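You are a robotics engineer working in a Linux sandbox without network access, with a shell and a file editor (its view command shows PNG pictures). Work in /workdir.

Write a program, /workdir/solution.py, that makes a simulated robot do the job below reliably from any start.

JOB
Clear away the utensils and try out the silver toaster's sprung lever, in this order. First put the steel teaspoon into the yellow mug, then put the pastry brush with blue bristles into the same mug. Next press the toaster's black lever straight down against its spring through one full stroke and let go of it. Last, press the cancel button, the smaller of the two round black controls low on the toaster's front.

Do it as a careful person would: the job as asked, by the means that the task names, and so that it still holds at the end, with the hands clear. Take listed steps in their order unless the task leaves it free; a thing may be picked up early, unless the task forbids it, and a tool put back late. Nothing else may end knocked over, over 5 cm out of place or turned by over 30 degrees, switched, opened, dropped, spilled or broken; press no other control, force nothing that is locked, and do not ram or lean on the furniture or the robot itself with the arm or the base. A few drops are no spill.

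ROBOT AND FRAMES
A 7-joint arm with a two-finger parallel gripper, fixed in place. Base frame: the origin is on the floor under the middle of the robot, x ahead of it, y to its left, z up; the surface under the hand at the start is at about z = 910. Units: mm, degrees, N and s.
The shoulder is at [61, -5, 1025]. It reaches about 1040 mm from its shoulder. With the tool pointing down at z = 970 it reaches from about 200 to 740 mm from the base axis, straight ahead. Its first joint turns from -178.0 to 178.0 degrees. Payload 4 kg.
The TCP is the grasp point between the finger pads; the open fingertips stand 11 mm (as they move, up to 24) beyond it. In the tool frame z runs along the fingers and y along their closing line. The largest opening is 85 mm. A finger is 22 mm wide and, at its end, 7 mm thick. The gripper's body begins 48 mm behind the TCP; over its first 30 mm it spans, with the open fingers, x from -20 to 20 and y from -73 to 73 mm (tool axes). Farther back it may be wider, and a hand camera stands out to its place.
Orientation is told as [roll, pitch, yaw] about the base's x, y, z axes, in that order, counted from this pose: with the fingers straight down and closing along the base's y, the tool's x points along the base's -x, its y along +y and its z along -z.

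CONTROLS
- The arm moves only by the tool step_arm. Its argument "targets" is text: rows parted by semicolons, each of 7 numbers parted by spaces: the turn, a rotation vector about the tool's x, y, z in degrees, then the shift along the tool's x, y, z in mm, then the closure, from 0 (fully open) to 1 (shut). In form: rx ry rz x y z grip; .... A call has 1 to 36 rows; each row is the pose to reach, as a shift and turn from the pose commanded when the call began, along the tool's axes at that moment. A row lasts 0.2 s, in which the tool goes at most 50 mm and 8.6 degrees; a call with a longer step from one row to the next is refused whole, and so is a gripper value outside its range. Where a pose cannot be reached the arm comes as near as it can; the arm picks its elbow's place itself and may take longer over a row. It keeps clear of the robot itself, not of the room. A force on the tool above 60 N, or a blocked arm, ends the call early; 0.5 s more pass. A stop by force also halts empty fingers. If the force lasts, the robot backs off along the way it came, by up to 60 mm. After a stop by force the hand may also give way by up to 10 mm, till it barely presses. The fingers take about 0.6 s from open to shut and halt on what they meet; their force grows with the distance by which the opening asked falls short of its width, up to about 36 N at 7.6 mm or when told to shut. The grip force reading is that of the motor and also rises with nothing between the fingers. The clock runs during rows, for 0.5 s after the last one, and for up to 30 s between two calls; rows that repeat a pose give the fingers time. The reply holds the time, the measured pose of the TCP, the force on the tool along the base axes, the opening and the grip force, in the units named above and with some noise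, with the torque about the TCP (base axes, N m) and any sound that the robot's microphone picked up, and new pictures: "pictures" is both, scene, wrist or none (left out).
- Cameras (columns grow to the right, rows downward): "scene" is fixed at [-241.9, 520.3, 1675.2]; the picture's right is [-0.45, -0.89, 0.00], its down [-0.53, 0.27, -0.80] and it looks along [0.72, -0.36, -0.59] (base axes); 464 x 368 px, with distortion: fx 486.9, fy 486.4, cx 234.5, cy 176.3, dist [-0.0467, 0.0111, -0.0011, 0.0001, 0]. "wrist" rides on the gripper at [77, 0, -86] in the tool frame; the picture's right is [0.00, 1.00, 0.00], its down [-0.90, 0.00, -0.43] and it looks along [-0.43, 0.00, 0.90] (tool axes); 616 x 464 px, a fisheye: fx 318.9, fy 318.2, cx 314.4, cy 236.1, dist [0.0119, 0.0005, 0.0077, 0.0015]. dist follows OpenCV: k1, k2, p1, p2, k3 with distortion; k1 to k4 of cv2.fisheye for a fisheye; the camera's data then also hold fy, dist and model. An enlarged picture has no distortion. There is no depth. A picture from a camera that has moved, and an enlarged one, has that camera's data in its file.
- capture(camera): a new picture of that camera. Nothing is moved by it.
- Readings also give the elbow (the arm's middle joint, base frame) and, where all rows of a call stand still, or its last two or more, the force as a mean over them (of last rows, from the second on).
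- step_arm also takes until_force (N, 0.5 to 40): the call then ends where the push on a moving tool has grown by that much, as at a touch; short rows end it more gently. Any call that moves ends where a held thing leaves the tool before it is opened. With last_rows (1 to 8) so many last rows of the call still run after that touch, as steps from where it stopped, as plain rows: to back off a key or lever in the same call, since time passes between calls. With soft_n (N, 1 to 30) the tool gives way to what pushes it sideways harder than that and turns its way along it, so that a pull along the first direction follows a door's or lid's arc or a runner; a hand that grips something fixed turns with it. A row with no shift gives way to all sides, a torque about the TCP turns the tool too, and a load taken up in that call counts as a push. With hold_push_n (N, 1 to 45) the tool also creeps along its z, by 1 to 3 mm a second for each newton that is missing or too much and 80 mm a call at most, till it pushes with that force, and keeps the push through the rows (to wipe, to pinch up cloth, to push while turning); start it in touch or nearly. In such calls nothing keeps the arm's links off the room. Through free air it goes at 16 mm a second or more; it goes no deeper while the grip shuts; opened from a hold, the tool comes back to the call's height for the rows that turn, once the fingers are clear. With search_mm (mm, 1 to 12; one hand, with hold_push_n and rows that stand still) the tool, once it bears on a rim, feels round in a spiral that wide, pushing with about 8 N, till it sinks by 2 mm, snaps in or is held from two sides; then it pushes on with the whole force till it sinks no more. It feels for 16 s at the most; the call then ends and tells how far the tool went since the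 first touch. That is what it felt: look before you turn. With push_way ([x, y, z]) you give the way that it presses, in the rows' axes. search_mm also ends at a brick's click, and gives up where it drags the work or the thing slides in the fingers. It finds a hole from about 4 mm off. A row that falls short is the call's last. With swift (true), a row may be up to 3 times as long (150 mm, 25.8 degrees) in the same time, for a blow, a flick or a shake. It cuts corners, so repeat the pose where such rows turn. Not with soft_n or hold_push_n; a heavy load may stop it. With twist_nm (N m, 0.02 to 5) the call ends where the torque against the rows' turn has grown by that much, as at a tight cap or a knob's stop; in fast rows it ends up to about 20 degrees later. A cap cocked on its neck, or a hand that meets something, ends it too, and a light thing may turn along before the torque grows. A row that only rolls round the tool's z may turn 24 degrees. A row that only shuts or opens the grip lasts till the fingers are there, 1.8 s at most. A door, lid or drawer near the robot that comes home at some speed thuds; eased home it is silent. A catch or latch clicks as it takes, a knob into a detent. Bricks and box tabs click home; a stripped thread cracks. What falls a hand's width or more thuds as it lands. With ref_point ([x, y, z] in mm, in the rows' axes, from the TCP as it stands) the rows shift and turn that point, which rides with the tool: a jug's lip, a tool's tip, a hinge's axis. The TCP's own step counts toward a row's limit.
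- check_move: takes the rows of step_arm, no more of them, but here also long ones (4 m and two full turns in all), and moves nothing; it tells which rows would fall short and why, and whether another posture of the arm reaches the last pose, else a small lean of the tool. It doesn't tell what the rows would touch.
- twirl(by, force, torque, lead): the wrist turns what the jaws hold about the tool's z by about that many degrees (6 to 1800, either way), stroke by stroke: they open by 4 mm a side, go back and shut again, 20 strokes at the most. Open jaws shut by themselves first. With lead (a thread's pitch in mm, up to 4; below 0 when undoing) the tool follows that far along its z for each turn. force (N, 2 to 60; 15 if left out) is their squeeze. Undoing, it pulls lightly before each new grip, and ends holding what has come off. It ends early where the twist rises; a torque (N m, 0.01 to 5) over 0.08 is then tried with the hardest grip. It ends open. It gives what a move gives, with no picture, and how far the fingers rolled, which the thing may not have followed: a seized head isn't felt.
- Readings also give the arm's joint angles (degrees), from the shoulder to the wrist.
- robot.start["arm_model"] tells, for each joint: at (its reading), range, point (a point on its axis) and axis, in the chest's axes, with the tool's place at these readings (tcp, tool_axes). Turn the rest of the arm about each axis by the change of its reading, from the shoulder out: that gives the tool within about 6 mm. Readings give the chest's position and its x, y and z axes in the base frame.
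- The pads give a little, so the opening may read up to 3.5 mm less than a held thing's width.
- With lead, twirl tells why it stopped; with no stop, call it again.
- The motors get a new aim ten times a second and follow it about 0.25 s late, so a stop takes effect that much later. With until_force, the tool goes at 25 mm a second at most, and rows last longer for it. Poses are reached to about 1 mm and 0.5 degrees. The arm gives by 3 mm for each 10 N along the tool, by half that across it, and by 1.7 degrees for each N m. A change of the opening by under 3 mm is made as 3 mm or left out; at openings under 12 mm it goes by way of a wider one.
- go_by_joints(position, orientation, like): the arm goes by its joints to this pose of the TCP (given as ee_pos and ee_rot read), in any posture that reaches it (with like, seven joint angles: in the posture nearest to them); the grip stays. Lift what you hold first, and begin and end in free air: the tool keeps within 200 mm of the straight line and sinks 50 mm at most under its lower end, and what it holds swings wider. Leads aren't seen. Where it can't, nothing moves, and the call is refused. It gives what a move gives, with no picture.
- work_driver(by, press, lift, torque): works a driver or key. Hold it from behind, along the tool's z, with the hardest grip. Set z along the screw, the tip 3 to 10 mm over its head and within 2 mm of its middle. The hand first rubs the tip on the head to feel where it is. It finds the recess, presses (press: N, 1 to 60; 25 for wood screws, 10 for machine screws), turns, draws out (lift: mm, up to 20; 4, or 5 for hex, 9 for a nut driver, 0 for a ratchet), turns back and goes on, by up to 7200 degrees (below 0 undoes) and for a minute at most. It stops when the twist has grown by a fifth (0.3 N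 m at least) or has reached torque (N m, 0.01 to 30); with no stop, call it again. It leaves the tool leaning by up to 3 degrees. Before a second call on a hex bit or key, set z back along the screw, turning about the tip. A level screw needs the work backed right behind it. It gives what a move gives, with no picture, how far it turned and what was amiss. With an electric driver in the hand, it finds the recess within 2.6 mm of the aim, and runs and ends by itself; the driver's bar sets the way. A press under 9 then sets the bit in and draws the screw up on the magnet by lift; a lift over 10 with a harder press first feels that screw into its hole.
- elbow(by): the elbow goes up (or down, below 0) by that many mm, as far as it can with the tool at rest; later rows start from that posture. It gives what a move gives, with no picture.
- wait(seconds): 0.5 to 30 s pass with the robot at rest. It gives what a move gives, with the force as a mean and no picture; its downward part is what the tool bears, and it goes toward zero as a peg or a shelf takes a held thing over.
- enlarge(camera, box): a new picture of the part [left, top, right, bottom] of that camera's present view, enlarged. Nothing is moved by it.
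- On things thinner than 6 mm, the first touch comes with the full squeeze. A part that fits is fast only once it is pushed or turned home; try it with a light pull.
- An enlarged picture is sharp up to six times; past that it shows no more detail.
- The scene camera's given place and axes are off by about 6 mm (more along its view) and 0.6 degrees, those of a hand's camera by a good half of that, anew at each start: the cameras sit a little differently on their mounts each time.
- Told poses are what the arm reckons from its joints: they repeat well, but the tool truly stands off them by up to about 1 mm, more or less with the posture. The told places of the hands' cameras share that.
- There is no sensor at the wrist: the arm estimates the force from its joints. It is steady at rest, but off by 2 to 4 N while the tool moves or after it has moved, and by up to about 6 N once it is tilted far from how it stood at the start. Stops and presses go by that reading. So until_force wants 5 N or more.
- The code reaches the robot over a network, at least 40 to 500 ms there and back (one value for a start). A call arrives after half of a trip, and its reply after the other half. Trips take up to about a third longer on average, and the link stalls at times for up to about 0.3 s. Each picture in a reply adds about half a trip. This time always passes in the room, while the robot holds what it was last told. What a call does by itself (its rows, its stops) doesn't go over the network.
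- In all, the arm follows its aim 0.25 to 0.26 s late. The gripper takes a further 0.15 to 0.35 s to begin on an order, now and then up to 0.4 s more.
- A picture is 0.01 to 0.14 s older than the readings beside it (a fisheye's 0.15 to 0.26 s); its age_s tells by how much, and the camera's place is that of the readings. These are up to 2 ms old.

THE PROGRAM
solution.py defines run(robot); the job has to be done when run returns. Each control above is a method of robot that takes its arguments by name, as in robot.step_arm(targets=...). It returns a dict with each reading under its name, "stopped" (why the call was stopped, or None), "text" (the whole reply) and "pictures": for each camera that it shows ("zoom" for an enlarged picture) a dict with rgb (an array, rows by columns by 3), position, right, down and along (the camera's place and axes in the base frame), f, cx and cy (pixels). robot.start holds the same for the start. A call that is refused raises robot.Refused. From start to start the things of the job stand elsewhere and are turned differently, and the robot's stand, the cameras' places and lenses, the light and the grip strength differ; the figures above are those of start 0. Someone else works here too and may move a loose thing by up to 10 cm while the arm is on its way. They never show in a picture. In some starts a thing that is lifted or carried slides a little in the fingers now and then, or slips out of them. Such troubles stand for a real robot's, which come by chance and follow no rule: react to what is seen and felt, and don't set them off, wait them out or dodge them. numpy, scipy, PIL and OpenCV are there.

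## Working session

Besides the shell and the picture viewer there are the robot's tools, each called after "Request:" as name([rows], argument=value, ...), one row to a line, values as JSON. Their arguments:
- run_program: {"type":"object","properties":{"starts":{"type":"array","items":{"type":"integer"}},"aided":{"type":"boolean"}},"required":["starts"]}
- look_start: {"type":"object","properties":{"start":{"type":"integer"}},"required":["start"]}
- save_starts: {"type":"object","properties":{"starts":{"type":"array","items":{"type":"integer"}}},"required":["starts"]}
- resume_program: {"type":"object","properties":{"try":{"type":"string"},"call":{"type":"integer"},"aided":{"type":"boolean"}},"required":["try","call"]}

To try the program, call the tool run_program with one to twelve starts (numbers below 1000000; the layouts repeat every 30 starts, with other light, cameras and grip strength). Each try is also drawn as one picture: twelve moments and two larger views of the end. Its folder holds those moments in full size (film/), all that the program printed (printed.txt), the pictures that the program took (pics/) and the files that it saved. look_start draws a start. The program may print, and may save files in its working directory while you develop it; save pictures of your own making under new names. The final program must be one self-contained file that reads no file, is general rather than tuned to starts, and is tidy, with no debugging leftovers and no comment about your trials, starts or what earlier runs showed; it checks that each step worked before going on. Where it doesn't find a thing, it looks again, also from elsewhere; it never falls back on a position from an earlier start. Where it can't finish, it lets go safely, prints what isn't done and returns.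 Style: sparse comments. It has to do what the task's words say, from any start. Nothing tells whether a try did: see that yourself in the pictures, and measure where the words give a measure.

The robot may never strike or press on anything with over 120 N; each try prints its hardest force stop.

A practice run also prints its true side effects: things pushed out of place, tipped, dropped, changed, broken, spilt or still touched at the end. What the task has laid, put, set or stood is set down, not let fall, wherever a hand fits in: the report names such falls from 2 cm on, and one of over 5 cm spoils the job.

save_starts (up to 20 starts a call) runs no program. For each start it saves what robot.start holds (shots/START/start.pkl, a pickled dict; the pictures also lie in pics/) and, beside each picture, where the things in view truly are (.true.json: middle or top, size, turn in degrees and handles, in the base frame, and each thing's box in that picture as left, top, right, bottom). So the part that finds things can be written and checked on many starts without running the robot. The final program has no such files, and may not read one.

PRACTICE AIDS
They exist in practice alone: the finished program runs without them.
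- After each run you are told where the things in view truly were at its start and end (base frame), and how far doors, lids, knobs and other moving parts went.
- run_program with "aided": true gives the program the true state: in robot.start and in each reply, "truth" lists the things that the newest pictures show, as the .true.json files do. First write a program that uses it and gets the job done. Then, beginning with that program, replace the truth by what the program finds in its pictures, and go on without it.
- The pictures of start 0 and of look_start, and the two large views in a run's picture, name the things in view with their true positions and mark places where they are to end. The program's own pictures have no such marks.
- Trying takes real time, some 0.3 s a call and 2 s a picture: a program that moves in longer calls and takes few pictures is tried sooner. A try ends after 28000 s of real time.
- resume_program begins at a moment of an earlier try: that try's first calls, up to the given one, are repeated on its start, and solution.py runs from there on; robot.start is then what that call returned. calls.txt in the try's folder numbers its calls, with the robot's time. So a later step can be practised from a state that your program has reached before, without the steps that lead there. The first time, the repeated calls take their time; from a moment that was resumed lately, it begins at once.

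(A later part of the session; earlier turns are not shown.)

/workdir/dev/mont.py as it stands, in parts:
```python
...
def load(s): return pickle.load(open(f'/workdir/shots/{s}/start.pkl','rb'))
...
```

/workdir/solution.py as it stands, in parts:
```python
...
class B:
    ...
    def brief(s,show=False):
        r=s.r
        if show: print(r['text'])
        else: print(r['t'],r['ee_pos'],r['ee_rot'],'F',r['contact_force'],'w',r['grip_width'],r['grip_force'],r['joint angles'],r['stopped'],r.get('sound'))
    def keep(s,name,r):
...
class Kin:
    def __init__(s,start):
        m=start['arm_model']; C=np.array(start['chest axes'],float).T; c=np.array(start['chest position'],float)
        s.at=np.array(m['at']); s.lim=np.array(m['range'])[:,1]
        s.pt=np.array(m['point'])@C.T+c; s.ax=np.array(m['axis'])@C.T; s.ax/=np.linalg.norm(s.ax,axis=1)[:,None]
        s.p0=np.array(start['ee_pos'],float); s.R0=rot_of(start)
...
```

View /workdir/view/a.png

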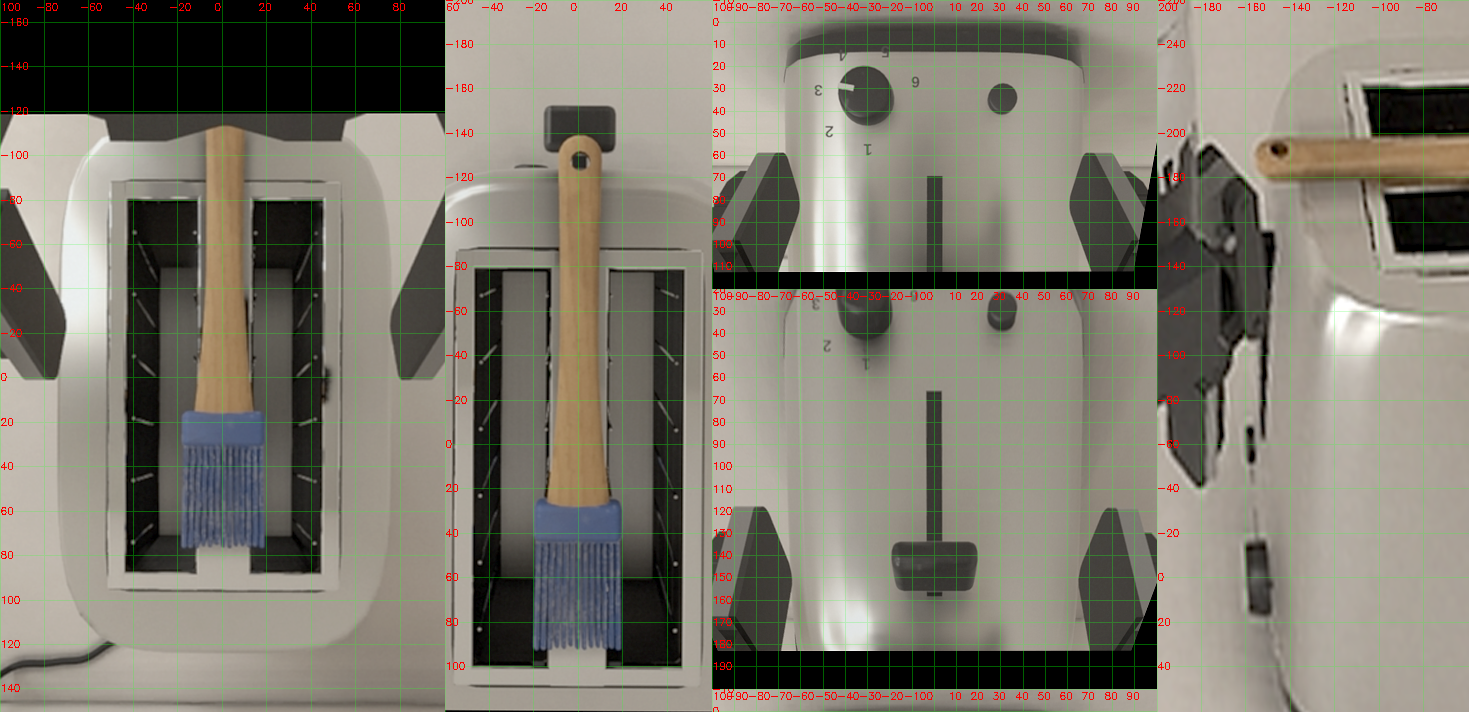

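View /workdir/view/b.png

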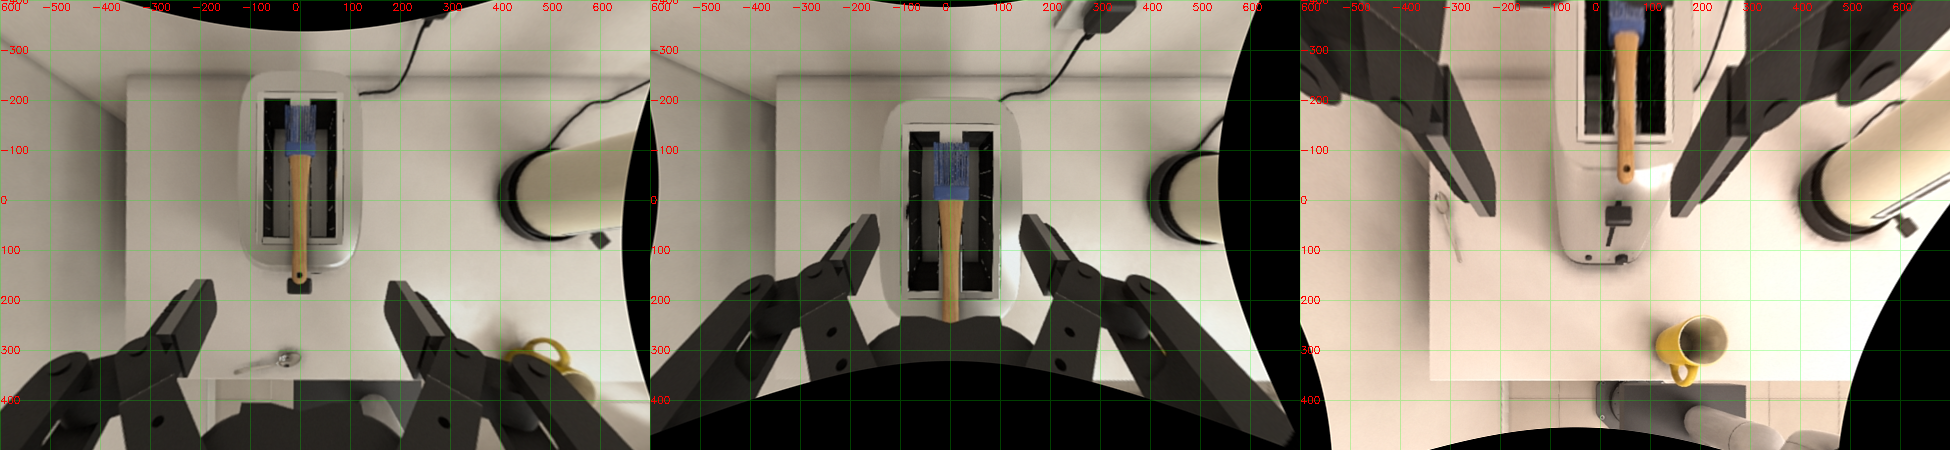

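```bash
cd /workdir; cat > dev/p1_core.py <<'E'
"""Puts a teaspoon and a pastry brush into a mug, then works a toaster's lever and cancel button.

A pose is (x, y, z, heading, tilt, roll): the hand camera's side of the tool faces
`heading`, and the fingers lean from straight down toward that side by `tilt`.
"""
from dataclasses import dataclass
from itertools import product

import cv2
import numpy as np
from scipy import ndimage, optimize
from scipy.spatial.transform import Rotation

UP = np.array([0.0, 0.0, 1.0])
NOMINAL_COUNTER = 910.0
MAX_OPENING = 85.0
FINGERTIP = 24.0

MUG_RADIUS, MUG_BORE, MUG_HEIGHT, MUG_FLOOR = 39.0, 35.0, 95.0, 8.0
KETTLE_RADIUS, KETTLE_HEIGHT = 130.0, 245.0

# Toaster frame: x from its middle toward its back, y to the left, z up from the counter.
TOASTER_HALF = np.array([135.0, 85.0])
TOASTER_HEIGHT = 190.0
KNOB = np.array([-149.0, 0.0, 163.0])
KNOB_HALF = np.array([11.0, 16.0, 7.0])
LEVER_STROKE = 76.0
DIAL = np.array([-145.0, -30.0, 38.0])
BUTTON = np.array([-139.0, 30.0, 38.0])


@dataclass(frozen=True)
class Utensil:
    name: str
    length: float
    head_length: float
    head_width: float
    hold: float  # from the head's tip to where the handle is gripped
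    handle_height: float
    opening: float
    gripped: tuple  # openings that mean the handle is held


SPOON = Utensil("teaspoon", 140.0, 45.0, 29.0, 112.0, 5.0, 32.0, (2.0, 14.0))
BRUSH = Utensil("pastry brush", 206.0, 58.0, 36.0, 132.0, 5.5, 42.0, (5.0, 26.0))


class Failure(Exception):
    """A step of the job cannot be finished."""


class Interrupted(Exception):
    """A move ended before its last pose."""


# ---------------------------------------------------------------- geometry

def unit(v):
    return v / np.linalg.norm(v, axis=-1, keepdims=True)


def level(heading):
    a = np.radians(heading)
    return np.stack([np.cos(a), np.sin(a), np.zeros_like(a)], -1)


def bearing(v):
    return np.degrees(np.arctan2(v[1], v[0]))


def wrap(angle):
    return (angle + 180.0) % 360.0 - 180.0


def yaw_matrix(heading):
    return np.column_stack([level(heading), level(heading + 90.0), UP])


def tool_axes(pose):
    pose = np.asarray(pose, float)
    angles = pose[..., 3:].reshape(-1, 3) * [1, -1, -1]
    axes = Rotation.from_euler("ZYZ", angles, degrees=True).as_matrix() * [1, -1, -1]
    return axes.reshape(pose.shape[:-1] + (3, 3))


def pose_with(point, target, heading, tilt, roll=0.0):
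    """The pose that brings a point of the tool to the target."""
    pose = np.array([0.0, 0.0, 0.0, heading, tilt, roll])
    pose[:3] = target - tool_axes(pose) @ point
    return pose


def shifted(pose, by):
    return pose + np.r_[by, 0.0, 0.0, 0.0]


def subdivide(paths, steps):
    paths = np.asarray(paths, float)
    share = (np.arange(1, steps + 1) / steps)[:, None]
    between = paths[..., :-1, None, :] * (1 - share) + paths[..., 1:, None, :] * share
    return between.reshape(paths.shape[:-2] + (-1, paths.shape[-1]))


def box_distance(points, half, corner=0.0):
    over = np.abs(points) - (np.asarray(half) - corner)
    return np.linalg.norm(np.maximum(over, 0), axis=-1) + np.minimum(over.max(-1), 0) - corner


def cylinder_distance(points, foot, radius, height):
    side = np.hypot(points[..., 0] - foot[0], points[..., 1] - foot[1]) - radius
    top = points[..., 2] - foot[2] - height
    return np.hypot(np.maximum(side, 0), np.maximum(top, 0)) + np.minimum(np.maximum(side, top), 0)


def segment_distance(points, a, b):
    share = np.clip((points - a) @ (b - a) / ((b - a) @ (b - a)), 0, 1)
    return np.linalg.norm(points - a - share[..., None] * (b - a), axis=-1)


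def beads(a, b, radius, spacing=1.3):
    """Spheres (x, y, z, radius) along a segment."""
    a, b = np.asarray(a, float), np.asarray(b, float)
    count = int(np.ceil(np.linalg.norm(b - a) / (spacing * radius))) + 1
    return np.column_stack([np.linspace(a, b, count), np.full(count, radius)])


def fingertip(opening):
    return FINGERTIP - 13.0 * (opening / MAX_OPENING) ** 4


def finger_spheres(opening):
    half, tip = opening / 2, fingertip(opening)
    parts = []
    for side, edge in product((-1, 1), (-1, 1)):
        pad, back = (7.5 * edge, side * (half + 3.5)), (4.0 * edge, side * (half + 7.0))
        parts += [beads((*pad, tip - 3.5), (*pad, tip - 10), 3.5, 2.0),
                  beads((*back, tip - 14), (*back, tip - 32), 7.0)]
    return np.vstack(parts)


def hand_spheres(opening):
    half, tip = opening / 2, fingertip(opening)
    parts = [beads((0, 0, -125), (0, 0, -260), 42, 0.9), [[0, 0, -310, 58]],
             beads((-42, 0, -95), (-42, 0, -110), 19), [[85, 0, -99, 22], [55, 0, -115, 14]],
             beads((60, -32, -152), (60, 32, -152), 21)]
    for side in (-1, 1):
        knuckle = (0, side * (half + 20), tip - 50)
        parts += [[[0, side * (half + 8), tip - 50, 14]],
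                  beads(knuckle, (0, side * (54 + 0.12 * opening), -62 - 0.3 * opening), 13),
                  beads((0, side * 22, -68), (0, side * 22, -92), 22)]
        parts += [[[edge * 10, side * (half + 8), tip - 62, 10]] for edge in (-1, 1)]
    return np.vstack(parts)


@dataclass
class Lie:
    """Where a utensil is: its head's tip and the direction from handle to head."""
    tip: np.ndarray
    axis: np.ndarray

    def back(self, distance):
        return self.tip - distance * self.axis

    def spheres(self, item):
        side = unit(np.cross(self.axis, UP if abs(self.axis[2]) < 0.999 else [1.0, 0, 0]))
        return utensil_spheres(item, self, side)


def utensil_spheres(item, lie, side):
    parts = [beads(lie.back(item.head_length), lie.back(item.length - 6), 6.0, 2.5)]
    for edge in (-1, 1):
        offset = side * edge * (item.head_width / 2 - 6)
        parts.append(beads(lie.back(6) + offset, lie.back(item.head_length - 6) + offset, 6.0, 2.5))
    return np.vstack(parts)


class World:
    """What has been found so far, and how far points are from it."""

    def __init__(self):
        self.counter = NOMINAL_COUNTER
        self.toaster = None
        self.kettle = None
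        self.mug = None
        self.mug_handle = 0.0
        self.lever_down = 0.0
        self.edges = {}
        self.lying = {}
        self.in_mug = {}

    def to_toaster(self, points):
        return (points - np.r_[self.toaster[:2], self.counter]) @ yaw_matrix(self.toaster[2])

    def from_toaster(self, points):
        return points @ yaw_matrix(self.toaster[2]).T + np.r_[self.toaster[:2], self.counter]

    def mug_foot(self):
        return np.r_[self.mug, self.counter]

    def inside_counter(self, points):
        gaps = [offset - points @ normal for normal, offset in self.edges.values()]
        return np.min(gaps, 0) if gaps else np.full(points.shape[:-1], 1e3)

    def distance(self, points, ignore=()):
        gaps = [np.full(points.shape[:-1], 1e3)]
        if "counter" not in ignore:
            gaps.append(points[..., 2] - self.counter)
        for name, overhang in (("back", 0.0), ("left", 130.0), ("right", 130.0)):
            if name in self.edges:
                normal, offset = self.edges[name]
                gaps.append(offset + overhang - points @ normal)
        if self.kettle is not None:
            foot = np.r_[self.kettle, self.counter]
            gaps.append(cylinder_distance(points, foot, KETTLE_RADIUS, KETTLE_HEIGHT))
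        if self.toaster is not None:
            local = self.to_toaster(points)
            if "toaster" not in ignore:
                gaps.append(box_distance(local, np.r_[TOASTER_HALF, TOASTER_HEIGHT], 15.0))
                gaps.append(np.linalg.norm(local - DIAL - [5, 0, 0], axis=-1) - 15.0)
            if "knob" not in ignore:
                swept = UP * self.lever_down / 2
                gaps.append(box_distance(local - KNOB + swept, KNOB_HALF + swept, 3.0))
        if self.mug is not None and "mug" not in ignore:
            foot = self.mug_foot()
            gaps.append(cylinder_distance(points, foot, MUG_RADIUS, MUG_HEIGHT))
            handle = (points - foot) @ yaw_matrix(self.mug_handle)
            gaps.append(box_distance(handle - [56, 0, 52], (22, 9, 36), 8.0))
            for item, lie in self.in_mug.items():
                if item.name not in ignore:
                    gaps.append(segment_distance(points - foot, lie.tip, lie.back(item.length)) - 12.0)
        for item, lie in self.lying.items():
            if item.name not in ignore:
                gaps.append(segment_distance(points, lie.tip, lie.back(item.length)) - 10.0)
        return np.min(gaps, 0)

    def clearance(self, poses, spheres, ignore=()):
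        poses = np.asarray(poses, float)
        points = poses[..., None, :3] + spheres[:, :3] @ np.swapaxes(tool_axes(poses), -1, -2)
        return (self.distance(points, ignore) - spheres[:, 3]).min(-1)


# ---------------------------------------------------------------- the arm

def measured_axes(reading):
    return Rotation.from_euler("xyz", reading["ee_rot"], degrees=True).as_matrix() * [-1, 1, -1]


class Kinematics:
    """Predicts, for many tool paths at once, how the joints would follow them."""

    def __init__(self, start):
        model = start["arm_model"]
        chest = np.array(start["chest axes"], float)
        self.zero = np.array(model["at"], float)
        self.limit = np.array(model["range"], float)
        self.points = np.array(model["point"]) @ chest + start["chest position"]
        self.axes = unit(np.array(model["axis"]) @ chest)
        self.cross = np.array([np.cross(np.eye(3), axis) for axis in self.axes])
        self.tcp = np.array(start["ee_pos"], float)
        self.tool = measured_axes(start)

    def forward(self, joints):
        angle = np.radians(joints - self.zero)[..., None, None]
        turns = np.eye(3) + np.sin(angle) * self.cross + (1 - np.cos(angle)) * (self.cross @ self.cross)
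        turn, shift = np.tile(np.eye(3), (len(joints), 1, 1)), np.zeros((len(joints), 3))
        points, axes = [], []
        for i in range(7):
            points.append(turn @ self.points[i] + shift)
            axes.append(turn @ self.axes[i])
            turn = turn @ turns[:, i]
            shift = points[-1] - turn @ self.points[i]
        return turn @ self.tcp + shift, turn @ self.tool, np.stack(points, 1), np.stack(axes, 1)

    def room(self, joints):
        return np.minimum(joints - self.limit[:, 0], self.limit[:, 1] - joints)

    def track(self, joints, paths, rounds=3):
        """Joint angles and the remaining miss (mm) at every pose of every path."""
        joints = np.broadcast_to(joints, (len(paths), 7)).astype(float)
        wanted = tool_axes(paths)
        history, misses = [], []
        for t in range(paths.shape[1]):
            for k in range(rounds + 1):
                tcp, tool, points, axes = self.forward(joints)
                twist = Rotation.from_matrix(wanted[:, t] @ np.swapaxes(tool, 1, 2)).as_rotvec()
                error = np.hstack([(paths[:, t, :3] - tcp) / 300, twist])[..., None]
                if k == rounds:
                    break
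                rows = np.concatenate([np.cross(axes, tcp[:, None] - points) / 300, axes], 2)
                jacobian = np.swapaxes(rows, 1, 2)
                inverse = rows @ np.linalg.inv(jacobian @ rows + 1e-3 * np.eye(6))
                crowding = np.clip(1 - self.room(joints) / 25, 0, 1)
                relief = (0.1 * (k == 0) * crowding * np.sign(self.limit.mean(1) - joints))[..., None]
                step = (relief + inverse @ (error - jacobian @ relief))[..., 0]
                step *= 0.35 / np.maximum(np.abs(step).max(1, keepdims=True), 0.35)
                joints = np.clip(joints + np.degrees(step), *self.limit.T)
            history.append(joints)
            misses.append(300 * np.linalg.norm(error[..., 0], axis=1))
        return np.stack(history, 1), np.stack(misses, 1)

    def strain(self, joints, misses):
        """Cost per pose for nearing joint limits, a straight wrist or a miss."""
        crowding = np.clip(1 - self.room(joints) / [30, 30, 30, 20, 30, 14, 30], 0, 1)
        straight = np.clip(1 - np.abs(joints[..., 5]) / 25, 0, 1)
        return 3 * (crowding ** 2).sum(-1) + straight ** 2 + np.clip(misses - 3, 0, 40) / 2


class Arm:
    def __init__(self, robot):
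        self.robot = robot
        self.reading = robot.start
        self.kinematics = Kinematics(robot.start)
        self.grip = 1 - min(self.width / MAX_OPENING, 1.0)
        axes = measured_axes(self.reading)
        tilt = np.degrees(np.arcsin(axes[2, 0]))
        self.pose = np.r_[self.position, bearing(axes[:, 0]), tilt, 0.0]

    @property
    def position(self):
        return np.array(self.reading["ee_pos"], float)

    @property
    def joints(self):
        return np.array(self.reading["joint angles"], float)

    @property
    def width(self):
        return self.reading["grip_width"]

    @property
    def force(self):
        return np.array(self.reading.get("mean force", self.reading["contact_force"]), float)

    def to_base(self, point):
        return self.position + point @ measured_axes(self.reading).T

    def rows(self, poses):
        axes = measured_axes(self.reading)
        turns = Rotation.from_matrix(axes.T @ tool_axes(poses)).as_rotvec(degrees=True)
        table = np.column_stack([turns, (poses[:, :3] - self.position) @ axes, np.full(len(poses), self.grip)])
        return "; ".join(" ".join(f"{value:.3f}" for value in row) for row in table)

    def steps(self, waypoints, mm, degrees):
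        poses, last = [], np.r_[self.position, self.pose[3:]]
        for pose in waypoints:
            change = pose - last
            turn = np.hypot(abs(change[3]) + abs(change[5]), change[4])
            count = int(np.ceil(max(np.linalg.norm(change[:3]) / mm, turn / degrees, 1)))
            poses.append(subdivide([last, pose], count))
            last = pose
        return np.vstack(poses)

    def can_follow(self, waypoints):
        for mm, degrees in ((120, 30), (250, 60)):
            poses = self.steps(waypoints, mm, degrees)
            if len(poses) <= 36:
                break
        try:
            return "would fall short" not in self.robot.check_move(targets=self.rows(poses[:36]))
        except self.robot.Refused:
            return False

    def send(self, poses, **options):
        self.reading = self.robot.step_arm(targets=self.rows(poses), **options)
        turns = Rotation.from_matrix(measured_axes(self.reading).T @ tool_axes(poses)).magnitude()
        misses = np.linalg.norm(poses[:, :3] - self.position, axis=1) + 200 * turns
        arrived = not self.reading["stopped"] and misses[-1] < 14
        self.pose = poses[-1].copy() if arrived else np.r_[self.position, poses[misses.argmin(), 3:]]
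        return arrived

    def move(self, *waypoints, mm=35.0, degrees=6.5):
        poses = self.steps(waypoints, mm, degrees)
        for part in np.array_split(poses, int(np.ceil(len(poses) / 26))):
            if not self.send(part):
                raise Interrupted(self.reading["stopped"] or "the arm fell short")

    def feel(self, pose, newtons, mm):
        """Moves toward the pose until something pushes back; tells whether it did."""
        poses = self.steps([pose], mm, 3.0)
        for part in np.array_split(poses, int(np.ceil(len(poses) / 36))):
            if not self.send(part, until_force=newtons):
                return True
        return False

    def rest(self, rows=3):
        pose = self.pose.copy()
        self.send(np.tile(np.r_[self.position, pose[3:]], (rows, 1)))
        self.pose = pose

    def open_to(self, opening):
        self.grip = 1 - opening / MAX_OPENING
        self.rest(4)


# ---------------------------------------------------------------- planning

@dataclass
class Plan:
    """Poses to pass once the first of them is reached, and how poor a choice they are."""
    poses: list
    cost: float
    note: object = None


def tightness(gap, wanted):
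    """Cost of a clearance: none from the wanted one on, prohibitive at contact."""
    return 4 * np.clip(1 - gap / wanted, 0, None) ** 2 + 50 * (gap < 0.15 * wanted)


class Planner:
    def __init__(self, arm, world):
        self.arm, self.world = arm, world
        self.random = np.random.default_rng(0)

    def rank(self, plans):
        """Adds what each plan asks of the arm's joints, and sorts by cost."""
        plans = sorted((plan for plan in plans if plan.cost < 50), key=lambda plan: plan.cost)[:150]
        if not plans:
            return []
        kinematics = self.arm.kinematics
        paths = np.array([plan.poses for plan in plans])
        first = paths[:, 0]
        facing = np.degrees(np.arctan2(first[:, 1], first[:, 0] - kinematics.points[0, 0]))
        home = np.column_stack([level(facing)[:, :2] * 400 + kinematics.points[0, :2],
                                np.full(len(first), 1150.0), facing, np.zeros((len(first), 2))])
        seed = np.tile([0.0, 13, 0, 78, 0, 89, 0], (len(first), 1))
        seed[:, 0] = facing
        best = np.full(len(plans), np.inf)
        for winding in (0.0, 360.0):
            turned = paths.copy()
            offset = wrap(first[:, 3] - facing)
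            turned[..., 3] += (facing + offset - winding * np.sign(offset) - first[:, 3])[:, None]
            lead = subdivide(np.stack([home, turned[:, 0]], 1), 12)
            joints, misses = kinematics.track(seed, np.concatenate([lead, subdivide(turned, 2)], 1))
            best = np.minimum(best, kinematics.strain(joints, misses)[:, 11:].max(1))
        for plan, strain in zip(plans, best):
            plan.cost += strain
        return sorted(plans, key=lambda plan: plan.cost)

    def candidates(self, start, goal, count):
        """Routes of six poses: up, across by two free points, and down."""
        routes = np.tile(subdivide([start, goal], 3)[[0, 0, 0, 1, 2, 2]], (count, 1, 1))
        routes[:, :2] = start
        draw = self.random
        spread = draw.uniform(0, 1, (count, 1)) ** 1.5
        spread[0] = 0
        low = min(start[2], goal[2])
        height = np.where(spread > 0, draw.uniform(low, max(low + 40, self.world.counter + 330), (count, 1)), 0)
        routes[:, 2:4, :2] += spread[..., None] * (draw.normal(0, 110, (count, 1, 2)) + draw.normal(0, 70, (count, 2, 2)))
        routes[:, 2:4, 2] = np.maximum(routes[:, 2:4, 2] - 60 * spread, height)
        for end in (1, 4):
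            routes[:, end, 2] += np.maximum(height[:, 0] - routes[:, end, 2], 0) * draw.uniform(0, 1, count)
        share = np.sort(np.clip([1 / 3, 2 / 3] + spread * draw.normal(0, 0.3, (count, 2)), 0, 1))
        routes[:, 2:4, 3] = start[3] + share * (goal[3] - start[3])
        routes[:, 2:4, 4] += spread * (draw.normal(0, 15, (count, 1)) - routes[:, 2:4, 4] * draw.uniform(0, 1, (count, 1)))
        return routes

    def route_cost(self, routes, spheres, load):
        world = self.world
        poses = np.concatenate([routes[:, :1], subdivide(routes, 6)], 1)
        gap = world.clearance(poses, spheres)
        travel = np.cumsum(np.linalg.norm(np.diff(poses, axis=1, prepend=poses[:, :1]) * [1, 1, 1, 2, 2, 2], axis=2), 1)
        # Near either end no more room is asked for than that end itself has.
        wanted = np.minimum(gap[:, :1] + 0.2 * travel, gap[:, -1:] + 0.2 * (travel[:, -1:] - travel))
        shortfall = (np.minimum(wanted, 45.0) - gap).clip(0)
        blocked = (gap < np.minimum(wanted - 3, 14.0)).any(1)
        cost = travel[:, -1] / 600 + (shortfall.max(1) / 15) ** 2 + 100 * blocked
        if load is not None:
            points = poses[..., :3] + tool_axes(poses) @ load
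            risk = (points[..., 2] - world.counter) / 150 + np.clip(1 - world.inside_counter(points) / 110, 0, 3) * 3
            risk += 2.0 * (box_distance(world.to_toaster(points)[..., :2], TOASTER_HALF) < 10)
            cost += (risk[:, 1:] * np.diff(travel, axis=1)).sum(1) / 600
        return cost

    def routes(self, plan, spheres, load, count):
        """Clear routes to the plan's first pose that the joints should manage, best first."""
        start, kinematics = self.arm.pose, self.arm.kinematics
        poses = np.array(plan.poses)
        turn = wrap(poses[0, 3] - start[3])
        paths, costs = [], []
        for change in (turn, turn - 360 * np.sign(turn)):
            if abs(change) > 345:
                continue
            turned = poses + [0, 0, 0, start[3] + change - poses[0, 3], 0, 0]
            routes = self.candidates(start, turned[0], count)
            cost = self.route_cost(routes, spheres, load)
            for i in np.argsort(cost)[:count // 5]:
                if cost[i] < 100:
                    paths.append(np.vstack([routes[i], turned[1:]]))
                    costs.append(cost[i])
        if not paths:
            return []
        paths = np.array(paths)
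        joints, misses = kinematics.track(self.arm.joints, subdivide(paths, 4))
        strain = kinematics.strain(joints, misses)
        costs = np.array(costs) + 0.5 * strain[:, 4:].max(1) + strain[:, 19:].max(1)
        return [paths[i] for i in np.argsort(costs) if misses[i].max() < 25]

    def reach(self, plans, opening, held=None, load=None):
        """Takes the arm to the first pose of the best plan that it can carry out."""
        spheres = np.vstack([hand_spheres(opening), [[0, side * (opening / 2 + 4), 8, 17] for side in (-1, 1)]])
        if held is not None:
            spheres = np.vstack([spheres, held])
        speed = dict(mm=35.0, degrees=6.5) if held is None else dict(mm=22.0, degrees=5.0)
        ranked = self.rank(plans)
        for count, tried in ((120, 6), (400, 14)):
            for plan in ranked[:tried]:
                for path in self.routes(plan, spheres, load, count)[:3]:
                    if self.arm.can_follow(path[1:]):
                        self.arm.move(*path[1:6], **speed)
                        return Plan(list(path[5:]), plan.cost, plan.note)
        raise Failure("no clear way there")
E
cat > dev/exp1.py <<'E'

def T(robot, name):
    r = robot.capture(camera='scene') if False else None
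def truth(reading, name):
    for t in reading.get('truth', []):
        if t['name'] == name: return t
def brief(arm, tag='', item=None):
    r = arm.reading
    s = f"{tag} t={r['t']} {r['ee_pos']} pose={arm.pose[3:].round(0)} F={arm.force} w={r['grip_width']} gf={r['grip_force']} q={np.round(arm.joints).astype(int)} stop={r['stopped']} {r.get('sound','')}"
    if item:
        t = truth(r, item.name)
        if t:
            c = (np.array(t['centre']) - arm.position) @ measured_axes(r); h = (np.array(t['handles'][0]) - arm.position) @ measured_axes(r)
            s += f" | c={t['centre']} yaw={t['yaw']} tilt={t['tilt']} z={t['foot_top_z']} tool c={c.round(0)} h={h.round(0)}"
    print(s)
def true_lie(r, item):
    t = truth(r, item.name); ax = level(t['yaw'])
    if (np.array(t['centre']) - t['handles'][0]) @ ax < 0: ax = -ax
    return Lie(np.r_[t['centre'][:2], t['foot_top_z'][0] + item.handle_height] + ax * item.length / 2, ax)
def true_mug(r, w):
    t = truth(r, 'mug')
    if t: w.mug = (np.array(t['centre']) - 18.5 * level(t['yaw']))[:2]; w.mug_handle = t['yaw']
def true_world(r):
    w = World(); t = truth(r, 'toaster lever'); d = np.array(t['centre']) - t['handles'][0]
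    yaw = bearing(d); w.toaster = np.r_[(np.array(t['handles'][0]) + 150 * level(yaw))[:2], yaw]
    w.kettle = w.from_toaster(np.array([5., -482, 0]))[:2]
    for n, a, o in (('back', 0, 248), ('left', 90, 345), ('front', 180, 358)):
        w.edges[n] = (level(yaw + a), o + level(yaw + a)[:2] @ w.toaster[:2])
    true_mug(r, w)
    for it in (SPOON, BRUSH): w.lying[it] = true_lie(r, it)
    return w

def grasp_pose(item, lie, tilt, gap):
    """fingertip's low corner `gap` above the support"""
    th = np.radians(tilt); h = item.handle_height - gap
    chord = min(h / max(abs(np.tan(th)), 1e-3), 22 / np.cos(th) - h * abs(np.tan(th)))
    sign = 1 if tilt >= 0 else -1
    corner = lie.back(item.hold) - UP * h - lie.axis * sign * (chord - h * abs(np.tan(th))) / 2
    return pose_with(np.array([-11.0 * sign, 0, FINGERTIP]), corner, bearing(lie.axis), tilt)

def grasp_plans(w, item, lie):
    plans = []
    for tilt in (25, 18, 32, 10, 2):
        g = grasp_pose(item, lie, tilt, 1.0)
        poses = [shifted(g, UP * 90), g, shifted(g, UP * 50)]
        line = subdivide(poses[:2], 5)
        gap = min(w.clearance(line, hand_spheres(item.opening), (item.name,)).min(),
                  w.clearance(line, finger_spheres(item.opening), (item.name, 'counter', 'toaster')).min())
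        plans.append(Plan(poses, abs(tilt - 25) / 12 + tightness(gap, 25)))
    return plans

def drop_plans(w, item, held):
    plans = []
    beta = np.degrees(np.arctan2(held.axis[0], held.axis[2]))
    foot = w.mug_foot()
    for heading, lean in product(range(0, 360, 15), (15,)):
        out = level(heading)
        tip = foot + UP * MUG_FLOOR + out * (-3 if item is SPOON else 14)
        end = pose_with(held.tip, tip, heading, lean - beta)
        entry = pose_with(held.tip, foot + UP * (MUG_HEIGHT + 35) + out * (0 if item is SPOON else 8), heading, lean - beta - 8)
        mid = pose_with(held.tip, foot + UP * (MUG_HEIGHT - 15) + out * (0 if item is SPOON else 10), heading, lean - beta - 8)
        away = shifted(end, -tool_axes(end)[:, 2] * 60 + UP * 15)
        poses = [entry, mid, end, away]
        gap = w.clearance(subdivide(poses, 3), hand_spheres(item.opening), (SPOON.name,)).min()
        cost = tightness(gap, 25)
        if SPOON in w.in_mug: cost += 1.5 * (1 - unit(w.in_mug[SPOON].axis[:2]) @ out[:2])
        plans.append(Plan(poses, cost))
    return plans

def lead_point(axes, way):
    c = np.array([[x, y, FINGERTIP] for x in (-11., 11.) for y in (-6.5, 6.5)])
    d = c @ axes.T @ way; k = np.exp((d - d.max()) / 1.5)
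    return k @ c / k.sum(), d.max()

def lever_plans(w):
    plans = []; yaw = w.toaster[2]; n = level(yaw)
    for off, tilt in product((0, -20, 20, -40, 40), (-15, -22, -30, 45)):
        heading = yaw + off + (180 if tilt < 0 else 0)
        axes = tool_axes([0, 0, 0, heading, tilt, 0])
        mid = np.array([0, 0, FINGERTIP])
        ahead = lead_point(axes, n)[1] - (axes @ mid) @ n
        below = lead_point(axes, -UP)[1] + (axes @ mid)[2]
        top = pose_with(mid, w.from_toaster(np.array([-135 - 6 - ahead, 0, KNOB[2] + 7 + below])), heading, tilt)
        poses = [shifted(top, UP * 30), top, shifted(top, -UP * LEVER_STROKE)]
        gap = w.clearance(subdivide(poses, 3), hand_spheres(0), ('knob',)).min()
        plans.append(Plan(poses, abs(off) / 30 + (abs(tilt) - 15) / 15 + tightness(gap, 14)))
    return plans

def button_plans(w):
    plans = []; yaw = w.toaster[2]; n = level(yaw)
    for off, tilt in product((0, -15, -30, -45, 15), (-40, -48, -56, -64, 56, 64, 72)):
        heading = yaw + off + (180 if tilt < 0 else 0)
        axes = tool_axes([0, 0, 0, heading, tilt, 0])
        on = pose_with(lead_point(axes, n)[0], w.from_toaster(BUTTON), heading, tilt)
        poses = [shifted(on, -n * 25 - axes[:, 2] * 30), shifted(on, -n * 10), shifted(on, n * 2)]
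        line = subdivide(poses, 3)
        gap = min(w.clearance(line, hand_spheres(0)).min(), w.clearance(line, finger_spheres(0), ('toaster',)).min())
        plans.append(Plan(poses, abs(off) / 30 + abs(abs(tilt) - 56) / 15 + tightness(gap, 16)))
    return plans

def run(robot):
    arm = Arm(robot); w = true_world(robot.start); pl = Planner(arm, w)
    def pic(cam='wrist'):
        r = robot.capture(camera=cam); arm.reading = dict(arm.reading, truth=r['truth']); return r
    for az, tilt, rad, z in ((-30, 28, 420, 1270), (5, 28, 420, 1270), (40, 28, 420, 1270), (40, 2, 370, 1240), (5, 2, 370, 1240), (-30, 2, 370, 1240)):
        pose = np.r_[level(az)[:2] * rad + [60, 0], z, az, tilt, 0]
        if az == -30 and tilt == 28: pose[3] += 360 * round((arm.pose[3] - arm.joints[6] - pose[3]) / 360)
        else: pose[3] = arm.pose[3] + wrap(pose[3] - arm.pose[3])
        arm.move(pose); pic()
    brief(arm, 'surveyed')
    for item in (SPOON, BRUSH):
      for attempt in range(4):
       try:
        arm.open_to(item.opening); r = pic('scene'); w.lying[item] = true_lie(r, item); true_mug(r, w)
        for k in range(3):
            lie = w.lying[item]
            plan = pl.reach(grasp_plans(w, item, lie), item.opening)
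            r = pic(); robot.enlarge(camera='wrist', box=[178, 60, 438, 360]); brief(arm, 'hover', item)
            w.lying[item] = true_lie(r, item)
            if np.linalg.norm(w.lying[item].tip - lie.tip) < 3: break
            print('MOVED', lie, w.lying[item])
        g = plan.poses[1]
        arm.move(shifted(g, UP * 6), mm=20); pic(); brief(arm, 'low', item)
        if item is SPOON:
            hit = arm.feel(shifted(g, -UP * 8), 5, 1.0); brief(arm, f'touch {hit} dz={arm.position[2]-g[2]:.1f}', item)
        arm.move(g); brief(arm, 'at')
        arm.open_to(0); brief(arm, 'shut', item)
        del w.lying[item]
        axes = measured_axes(arm.reading); held = Lie((lie.tip - arm.position) @ axes, lie.axis @ axes)
        arm.move(plan.poses[2], mm=12); pic(); brief(arm, 'lifted', item)
        plan = pl.reach(drop_plans(w, item, held), 10, utensil_spheres(item, held, np.array([0, 1., 0])), held.back(item.length / 2))
        r = pic(); robot.enlarge(camera='wrist', box=[178, 0, 438, 300]); brief(arm, 'over', item)
        old = w.mug.copy(); true_mug(r, w)
        if np.linalg.norm(old - w.mug) > 3:
            print('MUG MOVED', old, w.mug)
            plan = pl.reach(drop_plans(w, item, held), 10, utensil_spheres(item, held, np.array([0, 1., 0])), held.back(item.length / 2))
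            r = pic(); brief(arm, 'over', item)
        hit = arm.feel(plan.poses[1], 5, 5); brief(arm, f'mid {hit}', item)
        hit = arm.feel(shifted(plan.poses[2], UP * 10), 5, 4); brief(arm, f'near {hit}', item)
        hit = hit or arm.feel(shifted(plan.poses[2], -UP * 4), 5, 1.5); pic(); brief(arm, f'down {hit} dz={arm.position[2]-plan.poses[2][2]:.1f}', item)
        arm.open_to(item.opening); brief(arm, 'open', item)
        arm.move(plan.poses[3], mm=15); pic(); brief(arm, 'away', item)
        a = tool_axes(plan.poses[2]); w.in_mug[item] = Lie(plan.poses[2][:3] + a @ held.tip - w.mug_foot(), unit(a @ held.axis + .15 * level(plan.poses[2][3])))
        print('mug', truth(arm.reading, 'mug'))
        break
       except Interrupted as e:
        print('INTERRUPTED', e); pic('scene'); pic(); brief(arm, 'int', item)
    arm.open_to(0)
    plan = pl.reach(lever_plans(w), 0); pic(); brief(arm, 'lever')
    lv = lambda: (truth(arm.reading, 'toaster lever') or {}).get('now')
    for d in (0, 10, 30, 50, 65, 72, 76, 79):
        arm.move(shifted(plan.poses[1], -UP * d), mm=5); brief(arm, f'lever {d} {lv()}')
    arm.move(plan.poses[0], mm=10); pic(); brief(arm, f'up {lv()}')
    w.lever_down = LEVER_STROKE
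    plan = pl.reach(button_plans(w), 0); pic(); brief(arm, f'button {lv()}')
    arm.move(plan.poses[1]); 
    hit = arm.feel(shifted(plan.poses[2], level(w.toaster[2]) * 5), 6, 1); pic(); brief(arm, f"press {hit} {lv()} {(truth(arm.reading, 'toaster cancel button') or {}).get('now')} {w.to_toaster(arm.position)-w.to_toaster(plan.poses[2][:3])}")
    arm.move(plan.poses[1], plan.poses[0]); pic(); brief(arm, f'end {lv()}')
E
cat dev/p1_core.py dev/exp1.py > solution.py; python3 - <<'E'
import sys,time,pickle,json; sys.path.insert(0,'/workdir')
from solution import *
s=pickle.load(open('/workdir/shots/0/start.pkl','rb'))
s['truth']=json.load(open('/workdir/shots/0/pics/000_scene.true.json'))['things']
class R: start=s
arm=Arm(R); w=true_world(s); pl=Planner(arm,w); print(arm.pose, w.toaster,len(hand_spheres(30)))
print(arm.kinematics.forward(np.array([[0.0, 13, 0, 78, 0, 89, 0]]))[:2])
for f in (lambda:grasp_plans(w,SPOON,w.lying[SPOON]),lambda:grasp_plans(w,BRUSH,w.lying[BRUSH]),lambda:lever_plans(w),lambda:button_plans(w),lambda:drop_plans(w,SPOON,Lie(np.array([100,0,66.]),np.array([.906,0,.42])))):
    t=time.time(); p=pl.rank(f()); print([(round(x.cost,1),x.poses[1][3:5].round().tolist()) for x in p[:7]],time.time()-t)
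    t=time.time(); r=pl.routes(p[0],hand_spheres(30),None,120); print(len(r),time.time()-t)
    if r: print(r[0].round().astype(int).tolist())
E
```

```text
[ 3.6770e+02 -8.0100e+01  1.2333e+03  1.7990e+02 -1.0000e-01  0.0000e+00] [602. 250.   0.] 32
(array([[ 469.16457937,    1.43841891, 1119.9603128 ]]), array([[[ 9.99999514e-01, -5.02144366e-04, -8.48638409e-04],
        [-5.02120907e-04, -9.99999874e-01,  2.78559547e-05],
        [-8.48652289e-04, -2.74298221e-05, -9.99999640e-01]]]))
[(np.float64(3.3), [135.0, 2.0])] 0.03265810012817383
14 0.22781109809875488
[[368, -80, 1233, 180, 0, 0], [368, -80, 1233, 180, 0, 0], [400, 100, 1179, 302, 1, 0], [422, 259, 1179, 395, 2, 0], [476, 397, 1098, 495, 2, 0], [476, 397, 1025, 495, 2, 0], [476, 397, 935, 495, 2, 0], [476, 397, 985, 495, 2, 0]]
[(np.float64(0.0), [0.0, 25.0]), (np.float64(0.6), [0.0, 18.0]), (np.float64(0.6), [0.0, 32.0]), (np.float64(1.3), [0.0, 10.0]), (np.float64(25.5), [0.0, 2.0])] 0.03357410430908203
24 0.16707158088684082
[[368, -80, 1233, 180, 0, 0], [368, -80, 1233, 180, 0, 0], [415, 47, 1219, 249, 6, 0], [453, 140, 1219, 319, 13, 0], [537, 250, 1218, 360, 25, 0], [537, 250, 1217, 360, 25, 0], [537, 250, 1127, 360, 25, 0], [537, 250, 1177, 360, 25, 0]]
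[(np.float64(1.0), [180.0, -30.0]), (np.float64(1.5), [180.0, -22.0]), (np.float64(1.7), [160.0, -30.0]), (np.float64(1.9), [160.0, -22.0]), (np.float64(2.0), [0.0, 45.0]), (np.float64(2.1), [200.0, -30.0]), (np.float64(2.5), [200.0, -22.0])] 0.04084014892578125
0 0.0961618423461914
[(np.float64(0.4), [0.0, 56.0]), (np.float64(0.5), [-15.0, 56.0]), (np.float64(0.6), [180.0, -48.0]), (np.float64(1.0), [-30.0, 56.0]), (np.float64(1.0), [165.0, -48.0]), (np.float64(1.1), [180.0, -40.0]), (np.float64(1.3), [-15.0, 64.0])] 0.07013344764709473
24 0.16081666946411133
[[368, -80, 1233, 180, 0, 0], [368, -80, 1233, 180, 0, 0], [370, 37, 1135, 258, 21, 0], [386, 134, 1071, 318, 40, 0], [387, 280, 990, 360, 56, 0], [387, 280, 969, 360, 56, 0], [427, 280, 952, 360, 56, 0], [439, 280, 952, 360, 56, 0]]
[(np.float64(0.0), [105.0, -58.0]), (np.float64(0.1), [240.0, -58.0]), (np.float64(0.5), [120.0, -58.0]), (np.float64(0.9), [225.0, -58.0]), (np.float64(0.9), [255.0, -58.0]), (np.float64(1.2), [90.0, -58.0]), (np.float64(1.6), [135.0, -58.0])] 0.05233120918273926
0 0.16980934143066406
```

```bash
cd /workdir; python3 - <<'E'
import re
s=open('dev/p1_core.py').read()
s=s.replace('''A pose is (x, y, z, heading, tilt, roll): the hand camera's side of the tool faces
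`heading`, and the fingers lean from straight down toward that side by `tilt`.''','''A pose is (x, y, z, heading, tilt, bank): the hand camera's side of the tool faces `heading`,
and the fingers point away from straight down by `tilt` toward that side and `bank` to its left.''')
s=s.replace('''    angles = pose[..., 3:].reshape(-1, 3) * [1, -1, -1]
    axes = Rotation.from_euler("ZYZ", angles, degrees=True).as_matrix() * [1, -1, -1]''','''    angles = pose[..., [3, 5, 4]].reshape(-1, 3) * [1, 1, -1]
    axes = Rotation.from_euler("ZXY", angles, degrees=True).as_matrix() * [1, -1, -1]''')
s=s.replace('roll=0.0','bank=0.0').replace('tilt, roll])','tilt, bank])')
s=s.replace('beads((0, 0, -125), (0, 0, -260), 42, 0.9)','beads((0, 0, -118), (0, 0, -260), 40, 0.7)')
s=s.replace('''                gaps.append(box_distance(local, np.r_[TOASTER_HALF, TOASTER_HEIGHT], 15.0))
''','''                side = box_distance(local[..., :2], TOASTER_HALF, 32.0)
                gaps.append(rounded_edge(side, local[..., 2] - TOASTER_HEIGHT, 12.0))
''')
s=s.replace('''def cylinder_distance(points, foot, radius, height):
    side = np.hypot(points[..., 0] - foot[0], points[..., 1] - foot[1]) - radius
    top = points[..., 2] - foot[2] - height
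    return np.hypot(np.maximum(side, 0), np.maximum(top, 0)) + np.minimum(np.maximum(side, top), 0)
''','''def rounded_edge(side, top, radius=0.0):
    side, top = side + radius, top + radius
    return np.hypot(np.maximum(side, 0), np.maximum(top, 0)) + np.minimum(np.maximum(side, top), 0) - radius


def cylinder_distance(points, foot, radius, height):
    side = np.hypot(points[..., 0] - foot[0], points[..., 1] - foot[1]) - radius
    return rounded_edge(side, points[..., 2] - foot[2] - height)
''')
s=s.replace('''            if abs(change) > 345:
                continue
''','')
s=s.replace('turn = np.hypot(abs(change[3]) + abs(change[5]), change[4])','turn = np.linalg.norm(change[3:]) * (1.2 if last[5] or pose[5] else 1.0)')
open('dev/p1_core.py','w').write(s)
E
cat dev/p1_core.py dev/exp1.py > solution.py
```

```text
(no output)
```

Request:
run_program(starts=[6], aided=true)

```text
start 6: the program crashed; ended at 89 s after 56 calls; force stops 0; side effects: none; picture: runs/006_start6/film.png
truly, at the start (base frame, mm): teaspoon middle [379.0, 166.0, 917.0], turned -49.0 degrees; mug middle [397.0, -280.0, 957.0], turned -155.0 degrees; pastry brush middle [620.0, 250.0, 1105.0], turned 0.0 degrees; toaster lever middle [621.0, 250.0, 1036.0], slid to -0.0 (shut 0.0, open 76.0); toaster cancel button middle [515.0, 280.0, 948.0], slid to -0.0 (shut 0.0, open 2.0); toaster browning dial middle [512.0, 220.0, 948.0], turned to 100.0 degrees (shut 0.0, open 250.0); toaster middle [652.0, 250.0, 1005.0], turned -90.0 degrees
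truly, at the end (base frame, mm): teaspoon middle [415.0, -300.0, 984.0], turned 89.0 degrees; mug middle [397.0, -280.0, 957.0], turned -155.0 degrees; pastry brush middle [407.0, -197.0, 915.0], turned 39.0 degrees; toaster lever middle [621.0, 250.0, 1036.0], slid to -0.0 (shut 0.0, open 76.0); toaster cancel button middle [515.0, 280.0, 948.0], slid to -0.0 (shut 0.0, open 2.0); kettle lid middle [658.0, -236.0, 1125.0], turned to -0.0 degrees (shut 0.0, open 82.0); toaster browning dial middle [512.0, 220.0, 948.0], turned to 100.0 degrees (shut 0.0, open 250.0); kettle middle [662.0, -263.0, 1024.0], turned -80.0 degrees; kettle switch middle [571.0, -304.0, 948.0], turned to 0.0 degrees (shut 0.0, open 14.0); toaster middle [652.0, 250.0, 1005.0], turned -90.0 degrees
truly, parts that move: toaster lever slides from 0 (shut) to 76 (open) mm: -0 at the start, -0 to -0 on the way, -0 at the end; toaster cancel button slides from 0 (shut) to 2 (open) mm: -0 at the start, -0 to -0 on the way, -0 at the end; toaster browning dial turns from 0 (shut) to 250 (open) degrees: 100 at the start, 100 to 100 on the way, 100 at the end; kettle lid turns from 0 (shut) to 82 (open) degrees: -0 at the start, -0 to -0 on the way, -0 at the end; kettle switch turns from 0 (shut) to 14 (open) degrees: 0 at the start, 0 to 0 on the way, 0 at the end
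00.0, 984.0] yaw=89.0 tilt=76 z=[915.0, 1054.0] tool c=[26.  0. 42.] h=[ 8.  0. 34.]
away t=65.4 [415.1, -237.7, 1089.6] pose=[-270.  -50.    0.] F=[ 1.  -0.3 -1. ] w=31.8 gf=0.2 q=[-24  13 -29 106  58  78  64] stop=None  | c=[415.0, -300.0, 984.0] yaw=89.0 tilt=76 z=[915.0, 1054.0] tool c=[ 41.   1. 116.] h=[ 23.   1. 107.]
mug {'name': 'mug', 'centre': [397.0, -280.0, 957.0], 'size': [116.0, 78.0, 95.0], 'yaw': -155.0, 'tilt': 0, 'foot_top_z': [910.0, 1005.0], 'handles': [[348.0, -303.0, 965.0]]}
hover t=73.2 [588.0, 249.2, 1218.9] pose=[-360.   25.    0.] F=[ 0.7  0.9 -2. ] w=42.0 gf=0.0 q=[ 21  25 -22  50  24  87 -37] stop=None  | c=[620.0, 250.0, 1105.0] yaw=0.0 tilt=0 z=[1100.0, 1111.0] tool c=[-19.  -0. 117.] h=[-54.  -0. 100.]
low t=75.8 [586.6, 249.4, 1133.4] pose=[-360.   25.    0.] F=[ 0.8  0.4 -0.4] w=42.0 gf=0.0 q=[ 18  23 -24  69  26  71 -42] stop=None  | c=[620.0, 250.0, 1105.0] yaw=0.0 tilt=0 z=[1100.0, 1111.0] tool c=[18. -0. 40.] h=[-17.  -1.  23.]
at t=77.2 [587.5, 250.5, 1127.0] pose=[-360.   25.    0.] F=[ 0.9  0.9 -0.1] w=42.0 gf=0.0 q=[ 18  24 -24  69  26  70 -43] stop=None 
shut t=79.2 [587.4, 250.5, 1127.6] pose=[-360.   25.    0.] F=[1.1  0.69 0.87] w=16.8 gf=43.4 q=[ 18  24 -24  69  26  70 -43] stop=None  | c=[620.0, 250.0, 1106.0] yaw=-1.0 tilt=1 z=[1099.0, 1112.0] tool c=[20.  0. 33.] h=[-14.  -0.  18.]
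lifted t=81.0 [587.5, 250.1, 1176.9] pose=[-360.   25.    0.] F=[ 0.5  1.1 -2.4] w=16.8 gf=44.3 q=[ 19  24 -24  60  25  79 -39] stop=None  | c=[620.0, 250.0, 1154.0] yaw=0.0 tilt=1 z=[1148.0, 1160.0] tool c=[20.  0. 34.] h=[-16.   0.  18.]
INTERRUPTED stopped in row 18: the held thing left the tool; the commanded pose is now the measured one
int t=86.4 [398.9, -17.3, 1223.0] pose=[-319.   -2.    0.] F=[ 0.2 -0.8  0.6] w=0.0 gf=35.4 q=[-18   8 -20  66   4 109  40] stop=stopped in row 18: the held thing left the tool; the commanded pose is now the measured one  | c=[407.0, -197.0, 915.0] yaw=39.0 tilt=179 z=[908.0, 922.0] tool c=[-99. 143. 312.] h=[-138.  142.  313.]
Traceback (most recent call last):
  File "solution.py", line 632, in run
    plan = pl.reach(grasp_plans(w, item, lie), item.opening)
  File "solution.py", line 515, in reach
    raise Failure("no clear way there")
<run_path>.Failure: no clear way there
```

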